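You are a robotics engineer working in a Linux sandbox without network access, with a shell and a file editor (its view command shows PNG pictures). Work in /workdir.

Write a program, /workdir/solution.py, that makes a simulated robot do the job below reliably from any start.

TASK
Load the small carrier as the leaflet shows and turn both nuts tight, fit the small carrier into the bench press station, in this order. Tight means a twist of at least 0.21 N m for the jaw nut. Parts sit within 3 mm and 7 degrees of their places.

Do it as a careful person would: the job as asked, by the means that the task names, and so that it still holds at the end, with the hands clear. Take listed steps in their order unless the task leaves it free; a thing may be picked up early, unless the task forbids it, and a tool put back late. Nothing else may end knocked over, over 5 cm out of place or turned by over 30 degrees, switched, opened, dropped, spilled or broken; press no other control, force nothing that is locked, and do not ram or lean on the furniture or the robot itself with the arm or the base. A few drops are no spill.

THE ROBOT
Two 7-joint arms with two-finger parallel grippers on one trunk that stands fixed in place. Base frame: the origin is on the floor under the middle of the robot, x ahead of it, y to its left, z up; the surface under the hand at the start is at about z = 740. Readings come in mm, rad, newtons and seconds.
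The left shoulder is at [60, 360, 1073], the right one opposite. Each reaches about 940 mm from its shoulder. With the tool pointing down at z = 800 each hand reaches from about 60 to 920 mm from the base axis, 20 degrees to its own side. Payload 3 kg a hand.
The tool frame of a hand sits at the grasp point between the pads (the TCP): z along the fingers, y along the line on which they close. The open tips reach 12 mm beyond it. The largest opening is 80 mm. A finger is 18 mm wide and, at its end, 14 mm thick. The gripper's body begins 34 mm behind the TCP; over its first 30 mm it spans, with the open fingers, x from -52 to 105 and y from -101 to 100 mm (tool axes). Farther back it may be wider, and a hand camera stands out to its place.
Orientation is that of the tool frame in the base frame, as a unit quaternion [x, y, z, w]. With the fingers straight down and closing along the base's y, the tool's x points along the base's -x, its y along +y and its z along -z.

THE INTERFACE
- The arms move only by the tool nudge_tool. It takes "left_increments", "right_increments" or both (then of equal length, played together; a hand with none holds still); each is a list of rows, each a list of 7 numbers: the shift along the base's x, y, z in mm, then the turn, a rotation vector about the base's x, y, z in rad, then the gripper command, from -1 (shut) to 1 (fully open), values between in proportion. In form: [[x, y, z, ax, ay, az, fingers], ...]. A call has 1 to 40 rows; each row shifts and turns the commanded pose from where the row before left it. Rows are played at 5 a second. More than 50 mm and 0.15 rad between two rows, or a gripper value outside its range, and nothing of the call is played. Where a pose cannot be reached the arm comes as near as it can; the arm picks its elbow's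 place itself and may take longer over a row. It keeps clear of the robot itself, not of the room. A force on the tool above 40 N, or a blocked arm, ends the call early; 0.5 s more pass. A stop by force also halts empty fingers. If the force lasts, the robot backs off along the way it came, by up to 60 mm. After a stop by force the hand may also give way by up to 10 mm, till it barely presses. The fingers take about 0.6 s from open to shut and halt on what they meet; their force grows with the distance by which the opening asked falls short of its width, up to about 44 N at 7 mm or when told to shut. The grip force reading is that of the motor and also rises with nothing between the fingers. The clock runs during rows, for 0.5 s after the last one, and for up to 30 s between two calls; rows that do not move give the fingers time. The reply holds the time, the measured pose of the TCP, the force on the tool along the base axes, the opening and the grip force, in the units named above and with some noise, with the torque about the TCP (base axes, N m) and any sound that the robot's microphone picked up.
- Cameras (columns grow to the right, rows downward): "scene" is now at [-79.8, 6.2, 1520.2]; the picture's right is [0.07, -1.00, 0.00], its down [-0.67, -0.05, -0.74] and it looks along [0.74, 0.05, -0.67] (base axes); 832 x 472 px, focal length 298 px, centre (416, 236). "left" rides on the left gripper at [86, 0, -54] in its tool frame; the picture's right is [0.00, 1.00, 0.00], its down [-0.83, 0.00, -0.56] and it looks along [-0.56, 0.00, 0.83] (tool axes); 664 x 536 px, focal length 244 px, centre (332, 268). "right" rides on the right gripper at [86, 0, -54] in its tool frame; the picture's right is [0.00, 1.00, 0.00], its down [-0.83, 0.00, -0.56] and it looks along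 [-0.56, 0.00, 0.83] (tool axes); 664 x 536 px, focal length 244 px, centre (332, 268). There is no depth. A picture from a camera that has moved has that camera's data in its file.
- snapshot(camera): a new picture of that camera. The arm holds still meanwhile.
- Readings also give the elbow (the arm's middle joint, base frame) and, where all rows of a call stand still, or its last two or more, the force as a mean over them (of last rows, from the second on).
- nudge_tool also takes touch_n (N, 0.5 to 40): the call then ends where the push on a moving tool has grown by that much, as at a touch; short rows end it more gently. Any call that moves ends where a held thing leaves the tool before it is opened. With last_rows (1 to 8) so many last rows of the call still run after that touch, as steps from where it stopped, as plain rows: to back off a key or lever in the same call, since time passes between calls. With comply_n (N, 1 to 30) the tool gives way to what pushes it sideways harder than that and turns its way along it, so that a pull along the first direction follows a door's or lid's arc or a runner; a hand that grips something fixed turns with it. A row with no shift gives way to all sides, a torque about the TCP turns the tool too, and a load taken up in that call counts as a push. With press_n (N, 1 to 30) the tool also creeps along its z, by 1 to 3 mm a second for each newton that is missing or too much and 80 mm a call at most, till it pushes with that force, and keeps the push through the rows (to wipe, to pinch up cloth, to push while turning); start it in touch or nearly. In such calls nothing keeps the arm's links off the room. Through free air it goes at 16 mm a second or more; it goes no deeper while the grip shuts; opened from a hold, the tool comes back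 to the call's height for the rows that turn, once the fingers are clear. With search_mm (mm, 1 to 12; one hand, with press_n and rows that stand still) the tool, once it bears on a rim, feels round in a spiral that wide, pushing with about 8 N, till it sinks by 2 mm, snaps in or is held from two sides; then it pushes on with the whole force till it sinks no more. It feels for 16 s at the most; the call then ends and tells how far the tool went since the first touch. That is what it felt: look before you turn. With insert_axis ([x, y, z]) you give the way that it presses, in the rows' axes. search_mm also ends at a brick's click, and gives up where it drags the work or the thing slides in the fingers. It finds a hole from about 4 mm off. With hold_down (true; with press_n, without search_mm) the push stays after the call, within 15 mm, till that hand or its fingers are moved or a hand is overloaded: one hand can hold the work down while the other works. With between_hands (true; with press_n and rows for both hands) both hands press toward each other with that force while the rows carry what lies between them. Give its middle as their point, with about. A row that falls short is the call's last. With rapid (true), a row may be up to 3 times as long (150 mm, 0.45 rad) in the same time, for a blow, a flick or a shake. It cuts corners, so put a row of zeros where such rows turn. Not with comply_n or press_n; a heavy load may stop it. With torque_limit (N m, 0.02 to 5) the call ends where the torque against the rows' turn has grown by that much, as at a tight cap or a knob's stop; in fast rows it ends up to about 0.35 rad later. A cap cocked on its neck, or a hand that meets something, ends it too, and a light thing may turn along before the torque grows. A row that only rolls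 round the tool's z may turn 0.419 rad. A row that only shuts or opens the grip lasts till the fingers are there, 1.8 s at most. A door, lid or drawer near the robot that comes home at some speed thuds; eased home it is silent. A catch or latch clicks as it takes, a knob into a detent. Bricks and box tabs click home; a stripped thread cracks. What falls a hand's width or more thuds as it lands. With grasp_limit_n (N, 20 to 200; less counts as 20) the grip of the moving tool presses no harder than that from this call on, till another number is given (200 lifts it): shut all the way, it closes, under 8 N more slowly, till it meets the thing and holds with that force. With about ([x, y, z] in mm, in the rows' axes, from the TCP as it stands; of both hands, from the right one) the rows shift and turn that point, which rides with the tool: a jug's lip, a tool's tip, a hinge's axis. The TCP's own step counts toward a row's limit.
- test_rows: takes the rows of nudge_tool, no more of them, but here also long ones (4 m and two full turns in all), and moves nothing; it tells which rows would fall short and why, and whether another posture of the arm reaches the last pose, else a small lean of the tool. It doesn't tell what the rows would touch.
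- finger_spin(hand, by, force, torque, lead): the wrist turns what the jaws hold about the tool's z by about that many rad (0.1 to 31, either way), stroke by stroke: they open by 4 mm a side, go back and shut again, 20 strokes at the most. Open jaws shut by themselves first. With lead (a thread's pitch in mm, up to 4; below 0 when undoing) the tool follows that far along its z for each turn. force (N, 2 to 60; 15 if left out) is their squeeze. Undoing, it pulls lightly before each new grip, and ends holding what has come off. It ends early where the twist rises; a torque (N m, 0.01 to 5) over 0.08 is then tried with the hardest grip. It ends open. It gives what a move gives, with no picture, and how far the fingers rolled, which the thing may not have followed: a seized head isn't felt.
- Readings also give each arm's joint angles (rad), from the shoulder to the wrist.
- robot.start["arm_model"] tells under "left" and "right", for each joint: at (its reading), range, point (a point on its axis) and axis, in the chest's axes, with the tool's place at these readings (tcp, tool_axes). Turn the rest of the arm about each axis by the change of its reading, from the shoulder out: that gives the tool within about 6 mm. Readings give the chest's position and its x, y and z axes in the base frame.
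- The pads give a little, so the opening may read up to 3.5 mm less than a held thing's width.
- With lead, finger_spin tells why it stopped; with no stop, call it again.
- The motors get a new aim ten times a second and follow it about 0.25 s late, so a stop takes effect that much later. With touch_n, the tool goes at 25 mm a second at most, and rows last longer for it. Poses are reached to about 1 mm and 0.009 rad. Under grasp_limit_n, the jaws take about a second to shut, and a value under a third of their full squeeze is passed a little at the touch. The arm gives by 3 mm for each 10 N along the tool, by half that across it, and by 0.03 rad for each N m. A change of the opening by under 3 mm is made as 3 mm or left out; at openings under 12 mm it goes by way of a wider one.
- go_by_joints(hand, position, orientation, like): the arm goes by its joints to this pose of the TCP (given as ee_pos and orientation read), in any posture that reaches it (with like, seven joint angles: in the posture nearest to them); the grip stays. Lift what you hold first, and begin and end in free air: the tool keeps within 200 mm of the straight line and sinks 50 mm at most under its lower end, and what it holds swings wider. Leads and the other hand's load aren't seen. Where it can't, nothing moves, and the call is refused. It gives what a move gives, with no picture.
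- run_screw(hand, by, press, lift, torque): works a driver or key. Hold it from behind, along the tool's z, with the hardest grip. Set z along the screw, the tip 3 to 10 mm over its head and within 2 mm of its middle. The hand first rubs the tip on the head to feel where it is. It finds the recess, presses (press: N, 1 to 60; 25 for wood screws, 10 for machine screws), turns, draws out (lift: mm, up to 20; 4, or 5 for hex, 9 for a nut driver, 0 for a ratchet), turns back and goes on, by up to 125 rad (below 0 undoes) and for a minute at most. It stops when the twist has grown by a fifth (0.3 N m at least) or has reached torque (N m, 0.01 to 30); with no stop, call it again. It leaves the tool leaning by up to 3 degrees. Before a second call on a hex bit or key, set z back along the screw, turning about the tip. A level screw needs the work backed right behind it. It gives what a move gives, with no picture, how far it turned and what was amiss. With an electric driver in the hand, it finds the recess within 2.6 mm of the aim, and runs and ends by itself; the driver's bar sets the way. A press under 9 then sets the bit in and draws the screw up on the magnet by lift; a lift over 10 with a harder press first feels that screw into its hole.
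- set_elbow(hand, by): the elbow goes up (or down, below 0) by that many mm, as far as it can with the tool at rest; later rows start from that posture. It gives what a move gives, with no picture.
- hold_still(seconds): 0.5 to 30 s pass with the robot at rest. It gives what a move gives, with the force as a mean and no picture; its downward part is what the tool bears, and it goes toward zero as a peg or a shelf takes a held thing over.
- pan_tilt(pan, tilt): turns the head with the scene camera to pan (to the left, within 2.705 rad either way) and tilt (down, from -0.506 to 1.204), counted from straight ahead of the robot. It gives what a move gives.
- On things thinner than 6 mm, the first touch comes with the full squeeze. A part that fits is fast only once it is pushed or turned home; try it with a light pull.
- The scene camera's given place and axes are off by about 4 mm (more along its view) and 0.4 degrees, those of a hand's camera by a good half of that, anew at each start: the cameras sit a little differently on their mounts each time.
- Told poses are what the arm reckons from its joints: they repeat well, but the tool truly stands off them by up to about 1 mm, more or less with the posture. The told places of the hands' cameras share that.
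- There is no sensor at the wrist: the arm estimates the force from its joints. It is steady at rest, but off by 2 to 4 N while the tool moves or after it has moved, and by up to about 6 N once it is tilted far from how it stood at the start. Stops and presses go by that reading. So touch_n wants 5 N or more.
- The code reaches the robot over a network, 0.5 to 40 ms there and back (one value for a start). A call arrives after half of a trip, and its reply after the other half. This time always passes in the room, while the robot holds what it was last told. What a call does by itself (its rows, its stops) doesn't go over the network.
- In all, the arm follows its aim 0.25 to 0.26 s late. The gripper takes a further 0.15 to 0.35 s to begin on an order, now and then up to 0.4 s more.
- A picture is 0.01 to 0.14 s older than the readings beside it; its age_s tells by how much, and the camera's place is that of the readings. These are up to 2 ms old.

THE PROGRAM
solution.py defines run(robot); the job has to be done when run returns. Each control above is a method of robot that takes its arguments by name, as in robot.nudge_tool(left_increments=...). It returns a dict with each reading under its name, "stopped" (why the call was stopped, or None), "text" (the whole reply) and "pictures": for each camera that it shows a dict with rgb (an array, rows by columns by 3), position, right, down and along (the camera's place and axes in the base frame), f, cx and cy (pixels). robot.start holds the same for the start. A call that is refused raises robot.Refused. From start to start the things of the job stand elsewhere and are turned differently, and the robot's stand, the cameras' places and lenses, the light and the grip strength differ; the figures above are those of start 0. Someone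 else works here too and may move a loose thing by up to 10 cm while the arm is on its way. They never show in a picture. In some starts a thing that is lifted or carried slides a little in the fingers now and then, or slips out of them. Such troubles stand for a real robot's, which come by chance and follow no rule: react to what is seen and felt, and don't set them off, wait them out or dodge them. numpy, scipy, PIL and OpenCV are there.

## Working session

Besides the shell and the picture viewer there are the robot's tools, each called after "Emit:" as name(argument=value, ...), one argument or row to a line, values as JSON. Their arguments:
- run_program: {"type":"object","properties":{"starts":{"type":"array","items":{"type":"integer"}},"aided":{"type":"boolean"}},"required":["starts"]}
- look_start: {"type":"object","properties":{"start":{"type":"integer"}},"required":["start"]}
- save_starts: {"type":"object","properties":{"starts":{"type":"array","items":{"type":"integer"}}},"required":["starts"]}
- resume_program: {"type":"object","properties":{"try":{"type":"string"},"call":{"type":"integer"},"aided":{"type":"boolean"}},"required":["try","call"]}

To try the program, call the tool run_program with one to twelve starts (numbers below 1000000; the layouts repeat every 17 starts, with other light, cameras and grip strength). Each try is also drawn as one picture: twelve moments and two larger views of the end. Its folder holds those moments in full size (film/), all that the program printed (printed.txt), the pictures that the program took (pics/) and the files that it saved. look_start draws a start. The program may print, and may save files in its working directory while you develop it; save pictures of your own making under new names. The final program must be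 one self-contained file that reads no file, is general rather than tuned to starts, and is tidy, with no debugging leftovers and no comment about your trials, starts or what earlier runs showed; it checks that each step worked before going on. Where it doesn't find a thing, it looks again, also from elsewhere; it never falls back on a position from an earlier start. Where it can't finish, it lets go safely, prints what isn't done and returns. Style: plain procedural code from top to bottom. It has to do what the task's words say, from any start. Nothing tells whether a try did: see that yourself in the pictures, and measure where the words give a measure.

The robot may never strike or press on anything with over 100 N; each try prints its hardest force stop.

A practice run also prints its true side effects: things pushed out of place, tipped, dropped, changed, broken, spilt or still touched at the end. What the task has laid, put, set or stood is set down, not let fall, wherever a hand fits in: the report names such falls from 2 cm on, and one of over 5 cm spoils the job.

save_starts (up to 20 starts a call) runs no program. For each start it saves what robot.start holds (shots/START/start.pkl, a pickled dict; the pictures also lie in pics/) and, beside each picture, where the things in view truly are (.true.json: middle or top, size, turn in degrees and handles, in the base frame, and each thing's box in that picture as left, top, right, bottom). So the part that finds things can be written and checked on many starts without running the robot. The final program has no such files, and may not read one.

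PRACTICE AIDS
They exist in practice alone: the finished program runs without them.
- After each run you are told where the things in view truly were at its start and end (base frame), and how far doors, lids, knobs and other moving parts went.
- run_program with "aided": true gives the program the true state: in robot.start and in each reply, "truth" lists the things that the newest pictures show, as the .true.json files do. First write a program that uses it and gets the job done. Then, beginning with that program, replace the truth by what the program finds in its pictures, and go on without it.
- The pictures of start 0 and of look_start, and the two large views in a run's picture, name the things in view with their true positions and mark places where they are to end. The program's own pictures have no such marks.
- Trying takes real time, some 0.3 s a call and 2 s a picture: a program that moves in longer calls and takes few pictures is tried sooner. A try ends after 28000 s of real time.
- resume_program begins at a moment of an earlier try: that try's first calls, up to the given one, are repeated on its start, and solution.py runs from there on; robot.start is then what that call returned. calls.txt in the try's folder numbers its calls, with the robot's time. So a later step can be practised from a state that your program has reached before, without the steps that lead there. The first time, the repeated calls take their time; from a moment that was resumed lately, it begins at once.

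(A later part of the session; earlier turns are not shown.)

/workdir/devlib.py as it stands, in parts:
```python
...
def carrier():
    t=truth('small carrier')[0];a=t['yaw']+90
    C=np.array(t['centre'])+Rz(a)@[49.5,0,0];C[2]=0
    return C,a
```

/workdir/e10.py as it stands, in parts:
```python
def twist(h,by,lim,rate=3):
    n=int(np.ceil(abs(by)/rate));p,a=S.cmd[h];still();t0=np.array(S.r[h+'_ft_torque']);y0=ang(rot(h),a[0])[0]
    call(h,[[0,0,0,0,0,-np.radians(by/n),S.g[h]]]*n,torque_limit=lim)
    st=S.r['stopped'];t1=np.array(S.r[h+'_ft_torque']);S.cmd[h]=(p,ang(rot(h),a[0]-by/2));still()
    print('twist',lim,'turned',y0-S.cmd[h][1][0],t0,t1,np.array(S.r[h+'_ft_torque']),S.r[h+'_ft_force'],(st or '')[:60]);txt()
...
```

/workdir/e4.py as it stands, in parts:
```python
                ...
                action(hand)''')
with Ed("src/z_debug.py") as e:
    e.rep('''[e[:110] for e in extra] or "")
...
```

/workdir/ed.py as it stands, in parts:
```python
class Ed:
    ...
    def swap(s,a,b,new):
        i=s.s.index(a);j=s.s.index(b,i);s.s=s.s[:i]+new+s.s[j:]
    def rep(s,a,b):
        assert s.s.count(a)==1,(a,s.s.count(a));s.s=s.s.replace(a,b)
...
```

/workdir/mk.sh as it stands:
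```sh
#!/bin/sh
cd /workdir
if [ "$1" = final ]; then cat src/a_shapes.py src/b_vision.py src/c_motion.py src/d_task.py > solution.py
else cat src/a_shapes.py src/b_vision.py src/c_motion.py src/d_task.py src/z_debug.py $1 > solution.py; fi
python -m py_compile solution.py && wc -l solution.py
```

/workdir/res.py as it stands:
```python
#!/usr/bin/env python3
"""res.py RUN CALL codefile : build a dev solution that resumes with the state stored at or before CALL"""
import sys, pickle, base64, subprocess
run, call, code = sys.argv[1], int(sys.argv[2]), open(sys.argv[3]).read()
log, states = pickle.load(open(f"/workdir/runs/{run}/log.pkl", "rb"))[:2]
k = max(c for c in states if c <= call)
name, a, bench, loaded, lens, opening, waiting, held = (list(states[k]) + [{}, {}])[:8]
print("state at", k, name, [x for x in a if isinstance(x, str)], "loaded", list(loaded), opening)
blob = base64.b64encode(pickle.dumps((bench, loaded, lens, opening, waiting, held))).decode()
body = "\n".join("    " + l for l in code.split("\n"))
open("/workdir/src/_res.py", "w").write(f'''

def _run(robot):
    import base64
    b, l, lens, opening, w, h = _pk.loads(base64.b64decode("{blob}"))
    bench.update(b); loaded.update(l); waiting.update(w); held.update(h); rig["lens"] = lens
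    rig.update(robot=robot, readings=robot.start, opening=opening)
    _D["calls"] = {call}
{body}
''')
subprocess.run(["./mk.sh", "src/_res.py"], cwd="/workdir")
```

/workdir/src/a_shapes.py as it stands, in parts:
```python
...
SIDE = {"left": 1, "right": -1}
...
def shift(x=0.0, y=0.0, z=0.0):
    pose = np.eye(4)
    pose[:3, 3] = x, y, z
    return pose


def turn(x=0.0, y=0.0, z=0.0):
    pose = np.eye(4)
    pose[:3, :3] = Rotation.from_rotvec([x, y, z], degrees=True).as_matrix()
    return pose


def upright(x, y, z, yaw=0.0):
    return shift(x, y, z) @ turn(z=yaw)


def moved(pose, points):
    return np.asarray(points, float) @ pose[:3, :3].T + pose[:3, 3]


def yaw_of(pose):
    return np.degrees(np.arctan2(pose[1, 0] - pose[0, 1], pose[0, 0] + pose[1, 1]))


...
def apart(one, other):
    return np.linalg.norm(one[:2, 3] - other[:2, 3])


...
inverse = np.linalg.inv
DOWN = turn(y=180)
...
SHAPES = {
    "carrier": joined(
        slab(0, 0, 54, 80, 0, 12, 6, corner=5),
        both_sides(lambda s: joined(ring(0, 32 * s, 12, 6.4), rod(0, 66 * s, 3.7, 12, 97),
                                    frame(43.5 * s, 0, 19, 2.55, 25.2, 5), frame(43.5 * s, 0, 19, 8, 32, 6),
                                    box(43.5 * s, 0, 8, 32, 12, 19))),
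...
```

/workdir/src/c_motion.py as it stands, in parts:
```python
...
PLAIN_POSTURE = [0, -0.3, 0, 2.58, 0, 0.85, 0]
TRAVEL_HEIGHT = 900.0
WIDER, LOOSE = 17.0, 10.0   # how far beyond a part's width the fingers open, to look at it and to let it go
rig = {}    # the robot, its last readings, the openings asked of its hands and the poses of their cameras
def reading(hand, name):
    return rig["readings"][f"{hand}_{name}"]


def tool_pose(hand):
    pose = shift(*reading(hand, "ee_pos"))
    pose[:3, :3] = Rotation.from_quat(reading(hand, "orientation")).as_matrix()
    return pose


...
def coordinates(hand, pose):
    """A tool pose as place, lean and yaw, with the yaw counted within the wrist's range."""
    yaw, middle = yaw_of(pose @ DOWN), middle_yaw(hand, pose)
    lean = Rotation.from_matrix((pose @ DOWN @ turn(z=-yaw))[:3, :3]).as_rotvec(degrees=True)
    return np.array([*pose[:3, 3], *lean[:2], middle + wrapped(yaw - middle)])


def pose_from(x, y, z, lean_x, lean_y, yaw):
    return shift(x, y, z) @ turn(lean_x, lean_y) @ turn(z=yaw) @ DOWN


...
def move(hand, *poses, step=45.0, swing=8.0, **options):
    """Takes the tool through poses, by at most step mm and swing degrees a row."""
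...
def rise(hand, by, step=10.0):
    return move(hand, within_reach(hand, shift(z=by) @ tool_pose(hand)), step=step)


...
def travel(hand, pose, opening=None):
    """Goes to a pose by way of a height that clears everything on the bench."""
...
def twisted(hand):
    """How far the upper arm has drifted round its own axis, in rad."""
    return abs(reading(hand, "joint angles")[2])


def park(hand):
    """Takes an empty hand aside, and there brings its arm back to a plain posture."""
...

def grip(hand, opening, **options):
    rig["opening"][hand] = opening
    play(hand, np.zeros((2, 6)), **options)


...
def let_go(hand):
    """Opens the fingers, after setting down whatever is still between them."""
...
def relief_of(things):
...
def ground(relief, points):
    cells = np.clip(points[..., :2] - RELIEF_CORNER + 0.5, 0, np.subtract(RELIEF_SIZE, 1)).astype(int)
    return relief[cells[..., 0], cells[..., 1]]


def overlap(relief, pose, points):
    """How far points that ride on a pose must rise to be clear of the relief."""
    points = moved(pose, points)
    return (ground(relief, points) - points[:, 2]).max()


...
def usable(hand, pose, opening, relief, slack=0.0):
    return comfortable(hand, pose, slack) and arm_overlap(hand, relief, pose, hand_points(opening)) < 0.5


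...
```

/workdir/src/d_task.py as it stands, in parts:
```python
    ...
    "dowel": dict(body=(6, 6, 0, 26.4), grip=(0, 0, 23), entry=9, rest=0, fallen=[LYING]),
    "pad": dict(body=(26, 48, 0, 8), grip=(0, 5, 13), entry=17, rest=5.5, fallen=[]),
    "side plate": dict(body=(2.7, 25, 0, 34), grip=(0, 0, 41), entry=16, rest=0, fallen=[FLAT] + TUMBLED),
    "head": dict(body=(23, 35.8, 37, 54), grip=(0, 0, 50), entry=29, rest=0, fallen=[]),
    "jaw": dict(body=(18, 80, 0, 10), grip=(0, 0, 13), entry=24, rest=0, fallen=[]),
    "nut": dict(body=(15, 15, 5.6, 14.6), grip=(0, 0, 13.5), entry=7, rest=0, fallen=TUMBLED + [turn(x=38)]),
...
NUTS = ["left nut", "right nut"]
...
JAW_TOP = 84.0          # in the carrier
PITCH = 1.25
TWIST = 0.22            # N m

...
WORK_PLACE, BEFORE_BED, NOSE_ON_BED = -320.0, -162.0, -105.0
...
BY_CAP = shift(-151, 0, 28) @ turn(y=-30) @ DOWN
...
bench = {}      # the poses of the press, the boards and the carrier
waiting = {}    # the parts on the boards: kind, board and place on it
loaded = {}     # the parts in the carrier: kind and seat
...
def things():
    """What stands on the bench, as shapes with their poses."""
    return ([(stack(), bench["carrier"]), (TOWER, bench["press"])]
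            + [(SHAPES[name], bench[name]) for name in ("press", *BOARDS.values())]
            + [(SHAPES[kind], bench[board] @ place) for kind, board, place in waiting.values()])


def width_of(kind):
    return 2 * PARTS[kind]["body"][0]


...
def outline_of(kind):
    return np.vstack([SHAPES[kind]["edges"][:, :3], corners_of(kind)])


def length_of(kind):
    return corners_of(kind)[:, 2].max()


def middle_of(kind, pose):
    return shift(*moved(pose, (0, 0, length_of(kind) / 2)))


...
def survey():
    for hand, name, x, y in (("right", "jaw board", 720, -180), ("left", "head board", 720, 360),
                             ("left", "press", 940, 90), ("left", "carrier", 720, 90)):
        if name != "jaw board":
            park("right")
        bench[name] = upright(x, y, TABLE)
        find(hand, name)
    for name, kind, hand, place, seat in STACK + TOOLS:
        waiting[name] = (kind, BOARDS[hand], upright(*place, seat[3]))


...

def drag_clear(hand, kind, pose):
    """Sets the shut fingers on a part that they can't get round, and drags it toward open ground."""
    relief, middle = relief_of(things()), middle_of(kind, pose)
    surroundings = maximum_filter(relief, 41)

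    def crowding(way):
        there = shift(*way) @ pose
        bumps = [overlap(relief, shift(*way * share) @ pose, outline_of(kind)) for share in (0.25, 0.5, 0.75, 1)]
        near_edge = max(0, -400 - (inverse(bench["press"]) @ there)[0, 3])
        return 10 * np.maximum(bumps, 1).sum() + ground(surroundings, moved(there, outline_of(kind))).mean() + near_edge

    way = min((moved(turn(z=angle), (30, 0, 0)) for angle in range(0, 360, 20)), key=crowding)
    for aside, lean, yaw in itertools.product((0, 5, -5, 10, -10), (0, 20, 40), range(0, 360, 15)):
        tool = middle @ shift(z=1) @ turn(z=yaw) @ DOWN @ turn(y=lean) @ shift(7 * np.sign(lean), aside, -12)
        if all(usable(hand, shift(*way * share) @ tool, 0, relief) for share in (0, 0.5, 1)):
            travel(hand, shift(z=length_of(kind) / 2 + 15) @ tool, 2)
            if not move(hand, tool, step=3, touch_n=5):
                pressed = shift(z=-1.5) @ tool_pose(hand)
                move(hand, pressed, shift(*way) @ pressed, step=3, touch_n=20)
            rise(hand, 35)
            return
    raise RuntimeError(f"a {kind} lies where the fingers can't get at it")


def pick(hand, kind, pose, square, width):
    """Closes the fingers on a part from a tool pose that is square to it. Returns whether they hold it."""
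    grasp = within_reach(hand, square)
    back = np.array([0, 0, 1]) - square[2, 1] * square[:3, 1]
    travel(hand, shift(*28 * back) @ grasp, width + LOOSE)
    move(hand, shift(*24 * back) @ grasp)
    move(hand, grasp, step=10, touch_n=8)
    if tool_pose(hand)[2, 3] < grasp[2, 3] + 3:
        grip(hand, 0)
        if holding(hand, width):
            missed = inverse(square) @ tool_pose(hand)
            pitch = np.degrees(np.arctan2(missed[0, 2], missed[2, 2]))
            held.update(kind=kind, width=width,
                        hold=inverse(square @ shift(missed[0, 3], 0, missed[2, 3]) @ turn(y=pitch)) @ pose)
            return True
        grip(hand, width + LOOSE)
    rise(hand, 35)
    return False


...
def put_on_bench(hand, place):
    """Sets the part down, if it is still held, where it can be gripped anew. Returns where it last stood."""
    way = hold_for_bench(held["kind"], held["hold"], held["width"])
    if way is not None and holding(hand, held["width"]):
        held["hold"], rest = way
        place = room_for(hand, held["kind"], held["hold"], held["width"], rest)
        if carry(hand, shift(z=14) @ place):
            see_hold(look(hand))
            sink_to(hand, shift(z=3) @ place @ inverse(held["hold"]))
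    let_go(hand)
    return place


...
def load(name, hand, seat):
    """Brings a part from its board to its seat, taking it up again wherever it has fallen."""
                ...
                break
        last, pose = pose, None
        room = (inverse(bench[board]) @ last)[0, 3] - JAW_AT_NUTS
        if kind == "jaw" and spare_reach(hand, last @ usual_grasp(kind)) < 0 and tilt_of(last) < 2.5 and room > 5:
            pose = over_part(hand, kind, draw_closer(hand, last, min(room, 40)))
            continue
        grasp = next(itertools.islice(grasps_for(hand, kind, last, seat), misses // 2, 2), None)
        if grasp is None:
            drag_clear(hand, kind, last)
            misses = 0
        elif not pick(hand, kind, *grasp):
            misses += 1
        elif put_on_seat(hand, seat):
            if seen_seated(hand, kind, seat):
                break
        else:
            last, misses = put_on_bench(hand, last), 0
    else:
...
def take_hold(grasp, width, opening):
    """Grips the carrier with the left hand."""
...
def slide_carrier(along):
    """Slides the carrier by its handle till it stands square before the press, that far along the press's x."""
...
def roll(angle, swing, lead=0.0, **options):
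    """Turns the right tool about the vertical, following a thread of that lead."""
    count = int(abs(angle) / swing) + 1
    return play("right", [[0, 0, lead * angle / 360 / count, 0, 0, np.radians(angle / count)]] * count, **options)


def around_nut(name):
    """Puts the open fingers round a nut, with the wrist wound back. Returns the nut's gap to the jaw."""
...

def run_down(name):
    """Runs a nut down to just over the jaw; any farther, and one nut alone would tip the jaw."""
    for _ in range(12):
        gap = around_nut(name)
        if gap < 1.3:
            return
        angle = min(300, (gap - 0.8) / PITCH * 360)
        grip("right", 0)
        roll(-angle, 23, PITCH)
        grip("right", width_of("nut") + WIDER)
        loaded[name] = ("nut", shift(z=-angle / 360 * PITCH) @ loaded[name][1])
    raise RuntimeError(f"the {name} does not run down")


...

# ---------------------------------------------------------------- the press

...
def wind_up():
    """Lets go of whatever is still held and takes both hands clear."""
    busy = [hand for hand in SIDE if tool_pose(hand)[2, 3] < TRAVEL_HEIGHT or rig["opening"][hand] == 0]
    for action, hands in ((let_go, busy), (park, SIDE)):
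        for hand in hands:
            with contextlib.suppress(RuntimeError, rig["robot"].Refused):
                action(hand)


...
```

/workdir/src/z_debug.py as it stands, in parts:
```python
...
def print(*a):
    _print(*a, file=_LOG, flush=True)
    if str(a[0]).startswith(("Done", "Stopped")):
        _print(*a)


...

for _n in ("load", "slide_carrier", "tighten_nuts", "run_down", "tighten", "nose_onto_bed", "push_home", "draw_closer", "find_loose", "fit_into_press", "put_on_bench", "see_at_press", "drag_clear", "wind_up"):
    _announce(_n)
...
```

Emit:
resume_program(
  try="046_start72",
  call=148,
  aided=true,
)

```text
start 72: the program ran to its end; ended at 493 s after 192 calls; force stops 0; side effects: sc carrier is still touched; picture: runs/052_start72/film.png
truly, at the start (base frame, mm): small carrier middle [673.0, 50.0, 789.0], turned -93.0 degrees; carrier dowel middle [595.0, 427.0, 757.0], turned -99.0 degrees; side plate middle [650.0, 393.0, 767.0], turned -99.0 degrees; carrier dowel middle [588.0, 383.0, 757.0], turned -99.0 degrees; side plate middle [635.0, 294.0, 767.0], turned -99.0 degrees; nylon pad middle [736.0, 266.0, 758.0], turned -99.0 degrees; finned head middle [756.0, 388.0, 781.0], turned -99.0 degrees; clamp jaw middle [736.0, -150.0, 763.0], turned -92.0 degrees; short guide middle [611.0, -80.0, 764.0], turned -92.0 degrees; guide drift middle [608.0, -168.0, 761.0], turned -92.0 degrees; short guide middle [610.0, -124.0, 764.0], turned -92.0 degrees; guide drift middle [607.0, -212.0, 761.0], turned -92.0 degrees; jaw nut middle [670.0, -108.0, 765.0], turned -92.0 degrees; jaw nut middle [667.0, -188.0, 765.0], turned -92.0 degrees; bench press station top [910.0, 90.0, 770.0], turned -90.0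 degrees; jaw board middle [674.0, -148.0, 752.0], turned -92.0 degrees
truly, at the end (base frame, mm): small carrier middle [590.0, 86.0, 789.0], turned -92.0 degrees; side plate middle [596.0, 85.0, 766.0], turned -92.0 degrees; side plate middle [683.0, 82.0, 766.0], turned -92.0 degrees; nylon pad middle [639.0, 84.0, 756.0], turned -92.0 degrees; finned head middle [639.0, 84.0, 787.0], turned -92.0 degrees; clamp jaw middle [736.0, -150.0, 763.0], turned -92.0 degrees; short guide middle [611.0, -80.0, 764.0], turned -92.0 degrees; guide drift middle [608.0, -168.0, 761.0], turned -92.0 degrees; short guide middle [610.0, -124.0, 764.0], turned -92.0 degrees; guide drift middle [607.0, -212.0, 761.0], turned -92.0 degrees; jaw nut middle [637.0, 18.0, 831.0], turned -52.0 degrees; jaw nut middle [642.0, 150.0, 831.0], turned -164.0 degrees; jaw board middle [674.0, -148.0, 752.0], turned -92.0 degrees; head board middle [687.0, 336.0, 747.0], turned -99.0 degrees
```

```bash
cd /workdir && grep '!!\|seen_seated nut' runs/052_start72/log.txt | cut -c1-170; tail -5 runs/052_start72/printed.txt
```

```text
 231.6 c169   #169 seen_seated nut (641.5 154.3 831.0 y179.5 t0.0) share 0.93 | true-est [-0.5  0.7] z [831.0, 846.0] yaw -72.0 tilt 0
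 254.7 c189   #189 seen_seated nut (640.6 22.4 830.8 y179.7 t0.2) share 0.94 | true-est [ 0.4 -0.4] z [831.0, 846.0] yaw 41.0 tilt 0
 269.8 c198 !! before ([-73.0, 40.0], [(0, [831.0, 846.0]), (0, [831.0, 846.0])])
 288.5 c209 !! left nut ([-14.0, 40.0], [(0, [830.0, 845.0]), (0, [831.0, 846.0])])
 300.4 c217 !! left nut ([46.0, 40.0], [(0, [829.0, 844.0]), (0, [831.0, 846.0])])
 312.9 c225 !! left nut ([105.0, 40.0], [(0, [828.0, 843.0]), (0, [831.0, 846.0])])
 324.0 c232 !! left nut ([164.0, 40.0], [(0, [827.0, 842.0]), (0, [831.0, 846.0])])
 335.9 c240 !! left nut ([223.0, 40.0], [(0, [826.0, 841.0]), (0, [831.0, 846.0])])
 346.6 c247 !! left nut ([-78.0, 40.0], [(0, [825.0, 840.0]), (0, [831.0, 846.0])])
 357.5 c254 !! left nut ([-18.0, 40.0], [(0, [824.0, 839.0]), (0, [831.0, 846.0])])
 369.4 c262 !! left nut ([-73.0, 40.0], [(0, [824.0, 839.0]), (0, [831.0, 846.0])])
 380.7 c269 !! left nut ([-73.0, 40.0], [(0, [824.0, 839.0]), (0, [831.0, 846.0])])
 400.8 c280 !! right nut ([-73.0, 99.0], [(0, [824.0, 839.0]), (0, [830.0, 845.0])])
 412.8 c288 !! right nut ([-73.0, 158.0], [(0, [824.0, 839.0]), (0, [829.0, 844.0])])
 423.7 c295 !! right nut ([-73.0, 217.0], [(0, [824.0, 839.0]), (0, [828.0, 843.0])])
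 435.4 c302 !! right nut ([-73.0, -83.0], [(0, [824.0, 839.0]), (0, [827.0, 842.0])])
 446.6 c309 !! right nut ([-73.0, -24.0], [(0, [824.0, 839.0]), (0, [826.0, 841.0])])
 458.2 c317 !! right nut ([-73.0, 36.0], [(0, [824.0, 839.0]), (0, [825.0, 840.0])])
 469.7 c324 !! right nut ([-73.0, 95.0], [(0, [824.0, 839.0]), (0, [824.0, 839.0])])
 481.3 c332 !! right nut ([-73.0, 38.0], [(0, [824.0, 839.0]), (0, [824.0, 839.0])])
 493.0 c340 !! right nut ([-74.0, 38.0], [(0, [824.0, 839.0]), (0, [824.0, 839.0])])
```

```bash
cd /workdir && cp -r src old/src_v5 && cat > t16.py <<'E'
import pickle,glob,numpy as np
np.set_printoptions(precision=1,suppress=True,linewidth=200)
for d in sorted(glob.glob('runs/046_*')+glob.glob('runs/038_*')):
    log,states,_=pickle.load(open(d+'/log.pkl','rb'))
    L=[e for e in log if e['by']=='around_nut' and e['kind']=='nut']
    out=[]
    for side in (1,-1):
        z=[e['pose'][2,3]-824 for e in L if (e['pose'][1,3]-90)*side>0][:7]
        out.append(np.array(z)-(7.5-np.arange(len(z))*300/360*1.25))
    print(d,*out)
E
python3 t16.py; grep -n "park(\|make_way_for(" src/d_task.py src/c_motion.py; cat ed.py; grep -h "l pick {'touch_n'" runs/046_*/log.txt runs/038_*/log.txt | grep "w 6[12]" | cut -c1-140
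```

```text
runs/038_start58 [0.3 0.7 0.6 0.5 0.5 0.7 0.8] [0.3 0.3 0.3 0.3 0.4 0.4 0.3]
runs/038_start59 [0.6 0.6 0.7 0.2 0.5 0.8 1.1] [0.7 0.6 0.9 0.8 0.6 0.7 0.8]
runs/038_start60 [-0.  -0.2 -0.1  0.1 -0.2  0.  -0.2] [-0.1 -0.1 -0.1 -0.1 -0.  -0.2 -0.1]
runs/038_start61 [0.6 0.6 0.6 0.6 0.7 0.6 0.7] [0.3 0.3 0.2 0.6 0.5 0.6 0.4]
runs/038_start62 [-0.  -0.1 -0.   0.   0.   0.  -0. ] [-0.3  0.1 -0.3 -0.1 -0.1 -0.2 -0.1]
runs/038_start63 [0.8 0.8 0.9 0.8 0.7 0.6 0.9] [0.7 0.6 0.7 0.7 0.8 0.6 0.9]
runs/038_start64 [0.1 0.5 0.4 0.1 0.4 0.  0.1] [ 0.2  0.2  0.1  0.1  0.2 -0.   0.2]
runs/038_start65 [0.8 0.7 1.  0.8 0.6 0.7 1. ] [0.7 0.8 0.8 0.7 0.8 0.8 0.6]
runs/038_start66 [0.2 0.5 0.5 0.3 0.2 0.4 0.4] [ 0.1  0.1  0.2  0.  -0.  -0.   0.4]
runs/038_start67 [ 0.3  0.2  0.3  0.2  0.1 -0.1  0. ] [0.3 0.1 0.4 0.4 0.3 0.2 0.2]
runs/038_start68 [0.1 0.1 0.2 0.  0.2 0.1 0.2] [ 0.  -0.1 -0.1 -0.1  0.1  0.  -0.1]
runs/038_start69 [ 0.2  0.1  0.   0.2  0.1  0.1 -0.1] [ 0.1  0.2  0.1  0.2  0.2 -0.   0.4]
runs/046_start65 [0.9 0.8 0.7 0.8 0.6 0.8 0.8] [0.7 0.6 0.9 0.6 0.7 0.9 0.7]
runs/046_start70 [0.9 0.9 0.9 1.  1.  0.7 0.9] [0.7 0.9 0.7 0.6 0.7 0.9 1. ]
runs/046_start71 [0.4 0.5 0.6 0.4 0.5 0.5 0.6] [0.4 0.5 0.5 0.3 0.4 0.6 0.5]
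runs/046_start72 [-0.1  0.1 -0.6  0.2 -0.5  0.1 -0.6] [-0.   0.   0.1 -0.2  0.1  0.   0.1]
runs/046_start73 [-0.   0.1  0.4 -0.1  0.1  0.2  0.2] [ 0.  -0.1 -0.1 -0.1  0.2  0.1 -0.1]
runs/046_start74 [ 0.2 -0.2 -0.1 -0.   0.1 -0.   0. ] [ 0.  -0.1 -0.1 -0.1 -0.   0.1  0.1]
runs/046_start75 [ 0.3  0.3  0.4 -0.1  0.3  0.4  0.1] [0.1 0.2 0.2 0.2 0.2 0.4 0.5]
runs/046_start76 [ 0.1  0.1  0.1  0.2  0.1  0.2 -0. ] [-0.   0.   0.2  0.1  0.1 -0.   0. ]
runs/046_start77 [-0.7 -0.9 -0.9 -0.8 -0.7 -0.9 -0.3] [-0.6 -0.8 -0.5 -0.9 -0.6 -0.7 -0.4]
runs/046_start78 [0.8 0.7 0.5 0.4 0.4 0.5 0.4] [0.6 0.5 0.5 0.6 0.5 0.4 0.7]
runs/046_start79 [0.6 0.3 0.4 0.4 0.5 0.5 0.3] [0.2 0.1 0.6 0.4 0.2 0.4 0.6]
runs/046_start80 [-0.1 -0.4 -0.1 -0.3 -0.  -0.4 -0.2] [-0.3 -0.2 -0.2  0.1 -0.2 -0.1 -0.3]
src/d_task.py:144:            park("right")
src/d_task.py:245:    make_way_for(hand)
src/d_task.py:580:    make_way_for(hand)
src/d_task.py:616:    make_way_for("left")
src/d_task.py:773:    park("right")
src/d_task.py:843:        park("left")
src/c_motion.py:145:def park(hand):
src/c_motion.py:159:def make_way_for(hand):
src/c_motion.py:160:    park("left" if hand == "right" else "right")
src/c_motion.py:162:        park(hand)
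class Ed:
    def __init__(s,f): s.f=f;s.s=open(f).read()
    def swap(s,a,b,new):
        i=s.s.index(a);j=s.s.index(b,i);s.s=s.s[:i]+new+s.s[j:]
    def rep(s,a,b):
        assert s.s.count(a)==1,(a,s.s.count(a));s.s=s.s.replace(a,b)
    def __enter__(s): return s
    def __exit__(s,t,*a):
        if t is None: open(s.f,'w').write(s.s)
 104.9 c73    l pick {'touch_n': 8} [790.5 318.8 767.2] F [-0.7, -2.4, 2.4] Tz 0.0 w 62.0 0.1  
 176.2 c100    l pick {'touch_n': 8} [791.5 308.6 767.8] F [0.5, -0.6, 0.7] Tz 0.15 w 61.7 0.1  
 174.3 c103    l pick {'touch_n': 8} [784.7 279.7 767.1] F [-0.9, -1.3, -0.4] Tz 0.03 w 62.4 0.1  
 666.1 c289    l pick {'touch_n': 8} [741.9 265.5 770.1] F [2.6, 0.3, 1.9] Tz 0.22 w 61.9 0.1  
 751.3 c328    l pick {'touch_n': 8} [785.7  66.8 753.2] F [1.4, 0.9, -1.1] Tz 0.02 w 61.9 0.1  
 104.0 c73    l pick {'touch_n': 8} [737.4 270.9 766.6] F [-0.5, 0.3, -0.3] Tz 0.05 w 61.8 0.2  
 103.4 c72    l pick {'touch_n': 8} [751.2 317.5 766.8] F [0.6, -1.1, -0.1] Tz 0.01 w 62.0 0.0  
 112.2 c74    l pick {'touch_n': 8} [787.3 338.  766.1] F [0.2, 0.1, 1.8] Tz 0.01 w 62.2 0.0  
 105.5 c73    l pick {'touch_n': 8} [750.4 319.7 766.8] F [-0.1, 0.5, -0.4] Tz 0.03 w 62.1 0.1  
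 107.5 c73    l pick {'touch_n': 8} [811.2 361.  767.2] F [-0.5, 1.1, 1.4] Tz 0.28 w 61.6 0.1  
 102.5 c72    l pick {'touch_n': 8} [758.3 309.9 766.9] F [0.4, -0.7, 0.8] Tz -0.04 w 62.4 0.1  
 101.9 c72    l pick {'touch_n': 8} [813.8 321.9 766.7] F [0.7, 1.6, 0.5] Tz 0.02 w 62.6 0.0  
 102.5 c73    l pick {'touch_n': 8} [804.2 282.9 766.8] F [-0.3, 0.2, -0.2] Tz 0.23 w 62.4 0.1  
 101.5 c72    l pick {'touch_n': 8} [803.3 312.5 766.4] F [-0.1, -0.2, 0.5] Tz 0.07 w 62.3 0.0  
 696.4 c329    l pick {'touch_n': 8} [749.4 319.4 767.1] F [0.3, 0.7, 1.6] Tz -0.04 w 61.6 0.1  
 772.7 c362    l pick {'touch_n': 8} [747.6 219.6 761.7] F [0.0, 1.8, -0.7] Tz 0.01 w 62.0 0.1  
 164.3 c94    l pick {'touch_n': 8} [782.9 372.1 767.8] F [-1.9, -0.6, -0.2] Tz 0.02 w 61.9 0.1  
 106.2 c73    l pick {'touch_n': 8} [758.6 310.4 767.4] F [-1.2, 0.7, 0.7] Tz 0.06 w 62.5 0.0  
 106.2 c73    l pick {'touch_n': 8} [815.  321.1 766.6] F [0.3, -2.5, 0.2] Tz 0.04 w 61.9 0.1  
 110.7 c77    l pick {'touch_n': 8} [803.1 283.  766.3] F [-0.1, -1.2, 0.6] Tz 0.19 w 61.9 0.0  
 100.7 c72    l pick {'touch_n': 8} [803.  310.9 766.5] F [-0.2, -0.1, 0.1] Tz 0.04 w 61.9 0.0  
  99.8 c72    l pick {'touch_n': 8} [796.7 356.4 767.2] F [0.5, -1.6, 2.1] Tz 0.11 w 62.2 0.1  
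 179.7 c105    l pick {'touch_n': 8} [795.4 301.  767.1] F [-1.4, -0.7, 1.6] Tz 0.14 w 61.5 0.1  
  98.4 c72    l pick {'touch_n': 8} [791.7 319.2 767.3] F [-0.1, -1.1, -0.2] Tz 0.15 w 62.0 0.1  
 104.8 c73    l pick {'touch_n': 8} [757.8 322.4 767. ] F [1.3, -1.1, -0.4] Tz -0.08 w 61.8 0.0  
 100.5 c72    l pick {'touch_n': 8} [839.  305.4 767.4] F [-0.5, 1.1, 0.1] Tz -0.01 w 62.2 0.0  
 102.7 c72    l pick {'touch_n': 8} [810.8 337.9 767.8] F [1.1, 1.8, -0.9] Tz -0.15 w 62.5 0.0  
 100.9 c72    l pick {'touch_n': 8} [778.6 314.2 767.7] F [-1.9, 1.0, 3.3] Tz 0.01 w 62.1 0.1  
```

```bash
cd /workdir && cat > e1.py <<'E'
from ed import Ed
with Ed('src/c_motion.py') as e:
    e.swap('def park(hand):','def grip(hand','''def park(hand):
    """Takes an empty hand aside, and there brings its arm back to a plain posture. Returns whether it is aside."""
    aside = pose_from(480, 360 * SIDE[hand], 1000, 0, 0, 0)
    for _ in range(3):
        if apart(tool_pose(hand), aside) > 10:
            travel(hand, aside, 80)
    if (twisted(hand) > 0.3 or apart(tool_pose(hand), aside) > 10) and tool_pose(hand)[2, 3] > TRAVEL_HEIGHT - 5:
        with contextlib.suppress(rig["robot"].Refused):
            rig["readings"] = rig["robot"].go_by_joints(
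                hand=hand, position=aside[:3, 3].tolist(), orientation=[0, 1, 0, 0], like=PLAIN_POSTURE)
    return apart(tool_pose(hand), aside) < 100


def make_way_for(hand):
    """Takes the other hand aside; this one goes aside first if it blocks that one's way."""
    other = "left" if hand == "right" else "right"
    if not park(other):
        park(hand)
        if not park(other):
            raise RuntimeError(f"the {other} hand does not get out of the way")
    if twisted(hand) > 0.7:
        park(hand)


''')
with Ed('src/d_task.py') as e:
    e.rep('grip=(0, 5, 13)','grip=(0, 5, 13.8)')
    e.rep('"jaw": dict(body=(18, 80, 0, 10), grip=(0, 0, 13)','"jaw": dict(body=(18, 80, 0, 10), grip=(0, 0, 13.6)')
    e.rep('''        if name != "jaw board":
            park("right")
''','''        if hand == "left":
            make_way_for(hand)
''')
    e.rep('''PITCH = 1.25
''','''NUT_RUN = 7.5           # from where a nut rests on its stud's tip down to the jaw
PITCH = 1.25
''')
    e.swap('def run_down(name):','# ---------------------------------------------------------------- the press','''def stroke(angle):
    """Turns the nut between the fingers on by that angle, and lets go of it. Returns how far the fingers turned."""
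    grip("right", 0)
    before = coordinates("right", tool_pose("right"))[5]
    roll(-angle, 23, PITCH)
    grip("right", width_of("nut") + WIDER)
    return before - coordinates("right", tool_pose("right"))[5]


def run_down(name):
    """Runs a nut down till it just meets the jaw; any farther, and one nut alone would tip the jaw.

    Counting the turns is finer than sight, so the pictures only set a clear miscount right.
    """
    gap = NUT_RUN
    bias = around_nut(name) - gap
    for _ in range(14):
        sunk = stroke(min(300, gap / PITCH * 360)) * PITCH / 360
        loaded[name] = ("nut", shift(z=-sunk) @ loaded[name][1])
        gap -= sunk
        seen = around_nut(name) - bias
        if abs(seen - gap) > 1.3:
            gap = seen
        if gap < 0.04:
            return
    raise RuntimeError(f"the {name} does not run down")


def tighten(name):
    """Turns a nut till the fingers slip round it. Returns whether it withstood the needed twist before that.

    A weak grip has to turn briskly to pass on enough twist.
    """
    around_nut(name)
    grip("right", 0)
    firm = not roll(-30, 6, torque_limit=TWIST)
    roll(-250, 23 if reading("right", "gripper_force") < 33 else 12, PITCH)
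    grip("right", width_of("nut") + WIDER)
    return firm


def tighten_nuts():
    """Tightens the nuts with the right hand, while the left one holds the carrier.

    They are drawn down by turns, so that the jaw stays level. The sense of twist is coarse, so each nut has to
    prove firm three times.
    """
    slide_carrier(WORK_PLACE)
    take_hold(BY_CAP, 40, 60)
    for name in NUTS:
        run_down(name)
    for name in NUTS[::-1] * 2:
        around_nut(name)
        stroke(20)
    proofs = dict.fromkeys(NUTS, 0)
    for name in NUTS[::-1] * 12:
        proofs[name] += tighten(name)
        if min(proofs.values()) >= 3:
            break
    else:
        raise RuntimeError("the nuts do not get tight")
    rise("right", 60, step=20)
    grip("left", 60)
    park("right")
    rise("left", 50)


''')
    e.rep('''        let_go(hand)
    park("right")
''','''        let_go(hand)
    make_way_for("left")
''')
    e.rep('''        park("left")
        print("Done''','''        make_way_for("right")
        print("Done''')
    e.rep('for action, hands in ((let_go, busy), (park, SIDE)):','for action, hands in ((let_go, busy), (make_way_for, SIDE)):')
    e.swap('def drag_clear(','def pick(','''def ways_out(kind, pose, relief):
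    """Level shifts that would take a part toward open ground, the best first."""
    surroundings = maximum_filter(relief, 41)

    def crowding(way):
        there = shift(*way) @ pose
        bumps = [overlap(relief, shift(*way * share) @ pose, outline_of(kind)) for share in (0.25, 0.5, 0.75, 1)]
        near_edge = max(0, -400 - (inverse(bench["press"]) @ there)[0, 3])
        return 10 * np.maximum(bumps, 1).sum() + ground(surroundings, moved(there, outline_of(kind))).mean() + near_edge

    ways = sorted((moved(turn(z=yaw_of(pose) + angle), (30, 0, 0)) for angle in range(0, 360, 15)), key=crowding)
    return ways[:1] + [way for way in ways[1:] if crowding(way) < crowding(np.zeros(3))]


def push_clear(hand, kind, pose):
    """Pushes a flat part that the fingers can't get round toward open ground. Returns whether there was room to."""
    relief, outline = relief_of(things()), moved(pose, outline_of(kind))
    if np.ptp(outline[:, 2]) > 11:
        return False
    crowded = maximum_filter(relief_of(things() + [(SHAPES[kind], pose)]), 5)
    for way, lean, yaw in itertools.product(ways_out(kind, pose, relief), (0, 20), (0, 180, 90, -90)):
        line = upright(*middle_of(kind, pose)[:2, 3], outline[:, 2].min(), np.degrees(np.arctan2(way[1], way[0])))
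        along, across, _ = moved(inverse(line), outline).T
        behind_it = along[abs(across) < 16].min() - (20 if yaw % 180 else 14)
        tool = line @ shift(behind_it, 0, 14 + lean / 8) @ turn(y=-lean) @ turn(z=yaw) @ DOWN
        pushed = [shift(*way * share) @ tool for share in (0.4, 0.8, 1.2)]
        if usable(hand, tool, 2, crowded) and all(usable(hand, there, 2, relief) for there in pushed):
            travel(hand, shift(z=25) @ tool, 2)
            if move(hand, tool, step=5, touch_n=8):
                move(hand, pushed[-1], step=3, touch_n=15)
                move(hand, shift(*-way / 10) @ tool_pose(hand))
            rise(hand, 35)
            return True
    return False


def drag_clear(hand, kind, pose):
    """Sets the shut fingers on a part that they can't get round, and drags it toward open ground."""
    relief, middle = relief_of(things()), middle_of(kind, pose)
    way = ways_out(kind, pose, relief)[0]
    for aside, lean, yaw in itertools.product((0, 5, -5, 10, -10), (0, 20, 40), range(0, 360, 15)):
        tool = middle @ shift(z=1) @ turn(z=yaw) @ DOWN @ turn(y=lean) @ shift(7 * np.sign(lean), aside, -12)
        if all(usable(hand, shift(*way * share) @ tool, 0, relief) for share in (0, 0.5, 1)):
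            travel(hand, shift(z=length_of(kind) / 2 + 15) @ tool, 2)
            if not move(hand, tool, step=3, touch_n=5):
                pressed = shift(z=-1.5) @ tool_pose(hand)
                move(hand, pressed, shift(*way) @ pressed, step=3, touch_n=20)
            rise(hand, 35)
            return
    raise RuntimeError(f"a {kind} lies where the fingers can't get at it")


''')
    e.rep('''            drag_clear(hand, kind, last)
            misses = 0''','''            if not push_clear(hand, kind, last):
                drag_clear(hand, kind, last)
            misses = 0''')
with Ed('src/z_debug.py') as e:
    e.rep('"drag_clear", ','"drag_clear", "push_clear", ')
E
python3 e1.py && cat > t17.py <<'E'
waiting["nylon pad"] = ("pad", "head board", upright(60, -62, 14, 0))
load("nylon pad", "left", upright(0, 0, 12, 0))
E
./res.py 046_start71 67 t17.py
```

```text
1788 solution.py
state at 67 load ['nylon pad', 'left'] loaded ['left dowel', 'right dowel'] {'left': 22.0, 'right': 80}
```

Emit:
resume_program(
  try="046_start71",
  call=67,
  aided=true,
)

```text
start 71: the program ran to its end; ended at 245 s after 68 calls; force stops 0; side effects: none; picture: runs/053_start71/film.png
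truly, at the start (base frame, mm): small carrier middle [669.0, 92.0, 789.0], turned -86.0 degrees; carrier dowel middle [649.0, 437.0, 757.0], turned -98.0 degrees; side plate middle [705.0, 404.0, 767.0], turned -98.0 degrees; carrier dowel middle [643.0, 392.0, 757.0], turned -98.0 degrees; side plate middle [691.0, 305.0, 767.0], turned -98.0 degrees; nylon pad middle [794.0, 279.0, 758.0], turned -98.0 degrees; finned head middle [810.0, 402.0, 781.0], turned -98.0 degrees; clamp jaw middle [743.0, -135.0, 763.0], turned -98.0 degrees; short guide middle [626.0, -52.0, 764.0], turned -98.0 degrees; guide drift middle [614.0, -139.0, 761.0], turned -98.0 degrees; short guide middle [620.0, -95.0, 764.0], turned -98.0 degrees; guide drift middle [608.0, -182.0, 761.0], turned -98.0 degrees; jaw nut middle [682.0, -86.0, 765.0], turned -98.0 degrees; jaw nut middle [671.0, -165.0, 765.0], turned -98.0 degrees; bench press station top [910.0, 90.0, 770.0], turned -90.0 degrees; jaw board middle [681.0, -126.0, 752.0], turned -98.0 degrees
truly, at the end (base frame, mm): small carrier middle [590.0, 91.0, 789.0], turned -90.0 degrees; carrier dowel middle [639.0, 59.0, 756.0], turned -90.0 degrees; side plate middle [705.0, 404.0, 767.0], turned -98.0 degrees; carrier dowel middle [639.0, 123.0, 756.0], turned -89.0 degrees; side plate middle [691.0, 305.0, 767.0], turned -98.0 degrees; nylon pad middle [639.0, 91.0, 756.0], turned -90.0 degrees; finned head middle [810.0, 402.0, 781.0], turned -98.0 degrees; clamp jaw middle [743.0, -135.0, 763.0], turned -98.0 degrees; short guide middle [626.0, -52.0, 764.0], turned -98.0 degrees; guide drift middle [614.0, -139.0, 761.0], turned -98.0 degrees; short guide middle [620.0, -95.0, 764.0], turned -98.0 degrees; guide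 drift middle [608.0, -182.0, 761.0], turned -98.0 degrees; jaw nut middle [682.0, -86.0, 765.0], turned -98.0 degrees; jaw nut middle [671.0, -165.0, 765.0], turned -98.0 degrees; bench press station top [910.0, 90.0, 770.0], turned -90.0 degrees; jaw board middle [681.0, -126.0, 752.0], turned -98.0 degrees
```

```bash
cd /workdir && ./pl.sh 053_start71; tail -5 runs/053_start71/printed.txt
```

```text
 96.0 c67 == load nylon pad left
 103.5 c70 #70 over_part pad (794.3 276.9 754.0 y-7.3 t0.0) share 0.24 | true-est [-49.3 25.1] z [754.0, 762.0] yaw -7.0 tilt 0
 108.7 c73 == find_loose left nylon pad
 116.8 c82 truly [([745.0, 302.0, 758.0], -7.0, 0, [754.0, 762.0])]
 152.9 c91 refine 3 pad (745.1 302.2 758.0 y172.7 t0.1) share 0.99 | true-est [-0.1 -0.2] z [754.0, 762.0] yaw -7.0 tilt 0
 152.9 c91 == push_clear left pad
 162.7 c93 l push_clear {'touch_n': 8} [735.1 374.5 768.2] F [1.1, 0.1, 1.0] Tz 0.09 w 1.1 0.1
 165.6 c94 l push_clear {'touch_n': 15} [740. 338.3 768.3] F [-0.1, 1.6, 0.5] Tz -0.12 w 1.1 0.0
 171.1 c99 == find_loose left nylon pad
 180.0 c108 truly [([753.0, 275.0, 758.0], 2.0, 0, [754.0, 762.0])]
 216.2 c117 refine 3 pad (753.3 275.2 758.1 y2.3 t0.2) share 0.99 | true-est [-0.3 -0.2] z [754.0, 762.0] yaw 2.0 tilt 0
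 228.3 c120 l pick {'touch_n': 8} [753.4 280.2 767.8] F [0.5, 0.3, 0.3] Tz 0.08 w 61.9 0.0
 230.2 c121 l pick {} [753.3 280.2 767.8] F [0.3, 0.4, 0.4] Tz 0.08 w 51.0 43.2
 236.5 c126 #126 see_hold pad (640.2 91.0 780.5 y-0.1 t0.2) share 0.90 | true-est [-0.2 0. ] z [780.0, 788.0] yaw 0.0 tilt 0
 236.5 c126 #126 see_hold pad (640.2 91.1 780.6 y-0.1 t0.2) share 0.91 | true-est [-0.2 -0.1] z [780.0, 788.0] yaw 0.0 tilt 0
 236.5 c126 #126 follow_carrier stack (639.3 91.5 740.4 y-0.1 t0.1) share 0.84 | true-est [ 0.1 -0.5] z [740.0, 838.0] yaw 0.0 tilt 0
 239.1 c129 sunk err [-0.2 -0.9 0.4 -0.1 0.3 -0.1]
 241.1 c130 l insert {'touch_n': 7} [639.2 95.6 771.5] F [1.5, 0.9, 0.6] Tz 0.02 w 51.0 42.6 TOUCH
 245.4 c135 #135 follow_carrier stack (639.3 91.6 740.2 y-0.0 t0.1) share 0.82 | true-est [ 0.2 -0.5] z [740.0, 838.0] yaw 0.0 tilt 0
 245.4 c135 #135 seen_seated pad (639.0 91.5 752.7 y-0.1 t0.1) share 0.97 | true-est [-0. -0.5] z [752.0, 760.0] yaw 0.0 tilt 0
 245.4 c135 RETURNED
```

```bash
cd /workdir && ./mk.sh
```

```text
1777 solution.py
```

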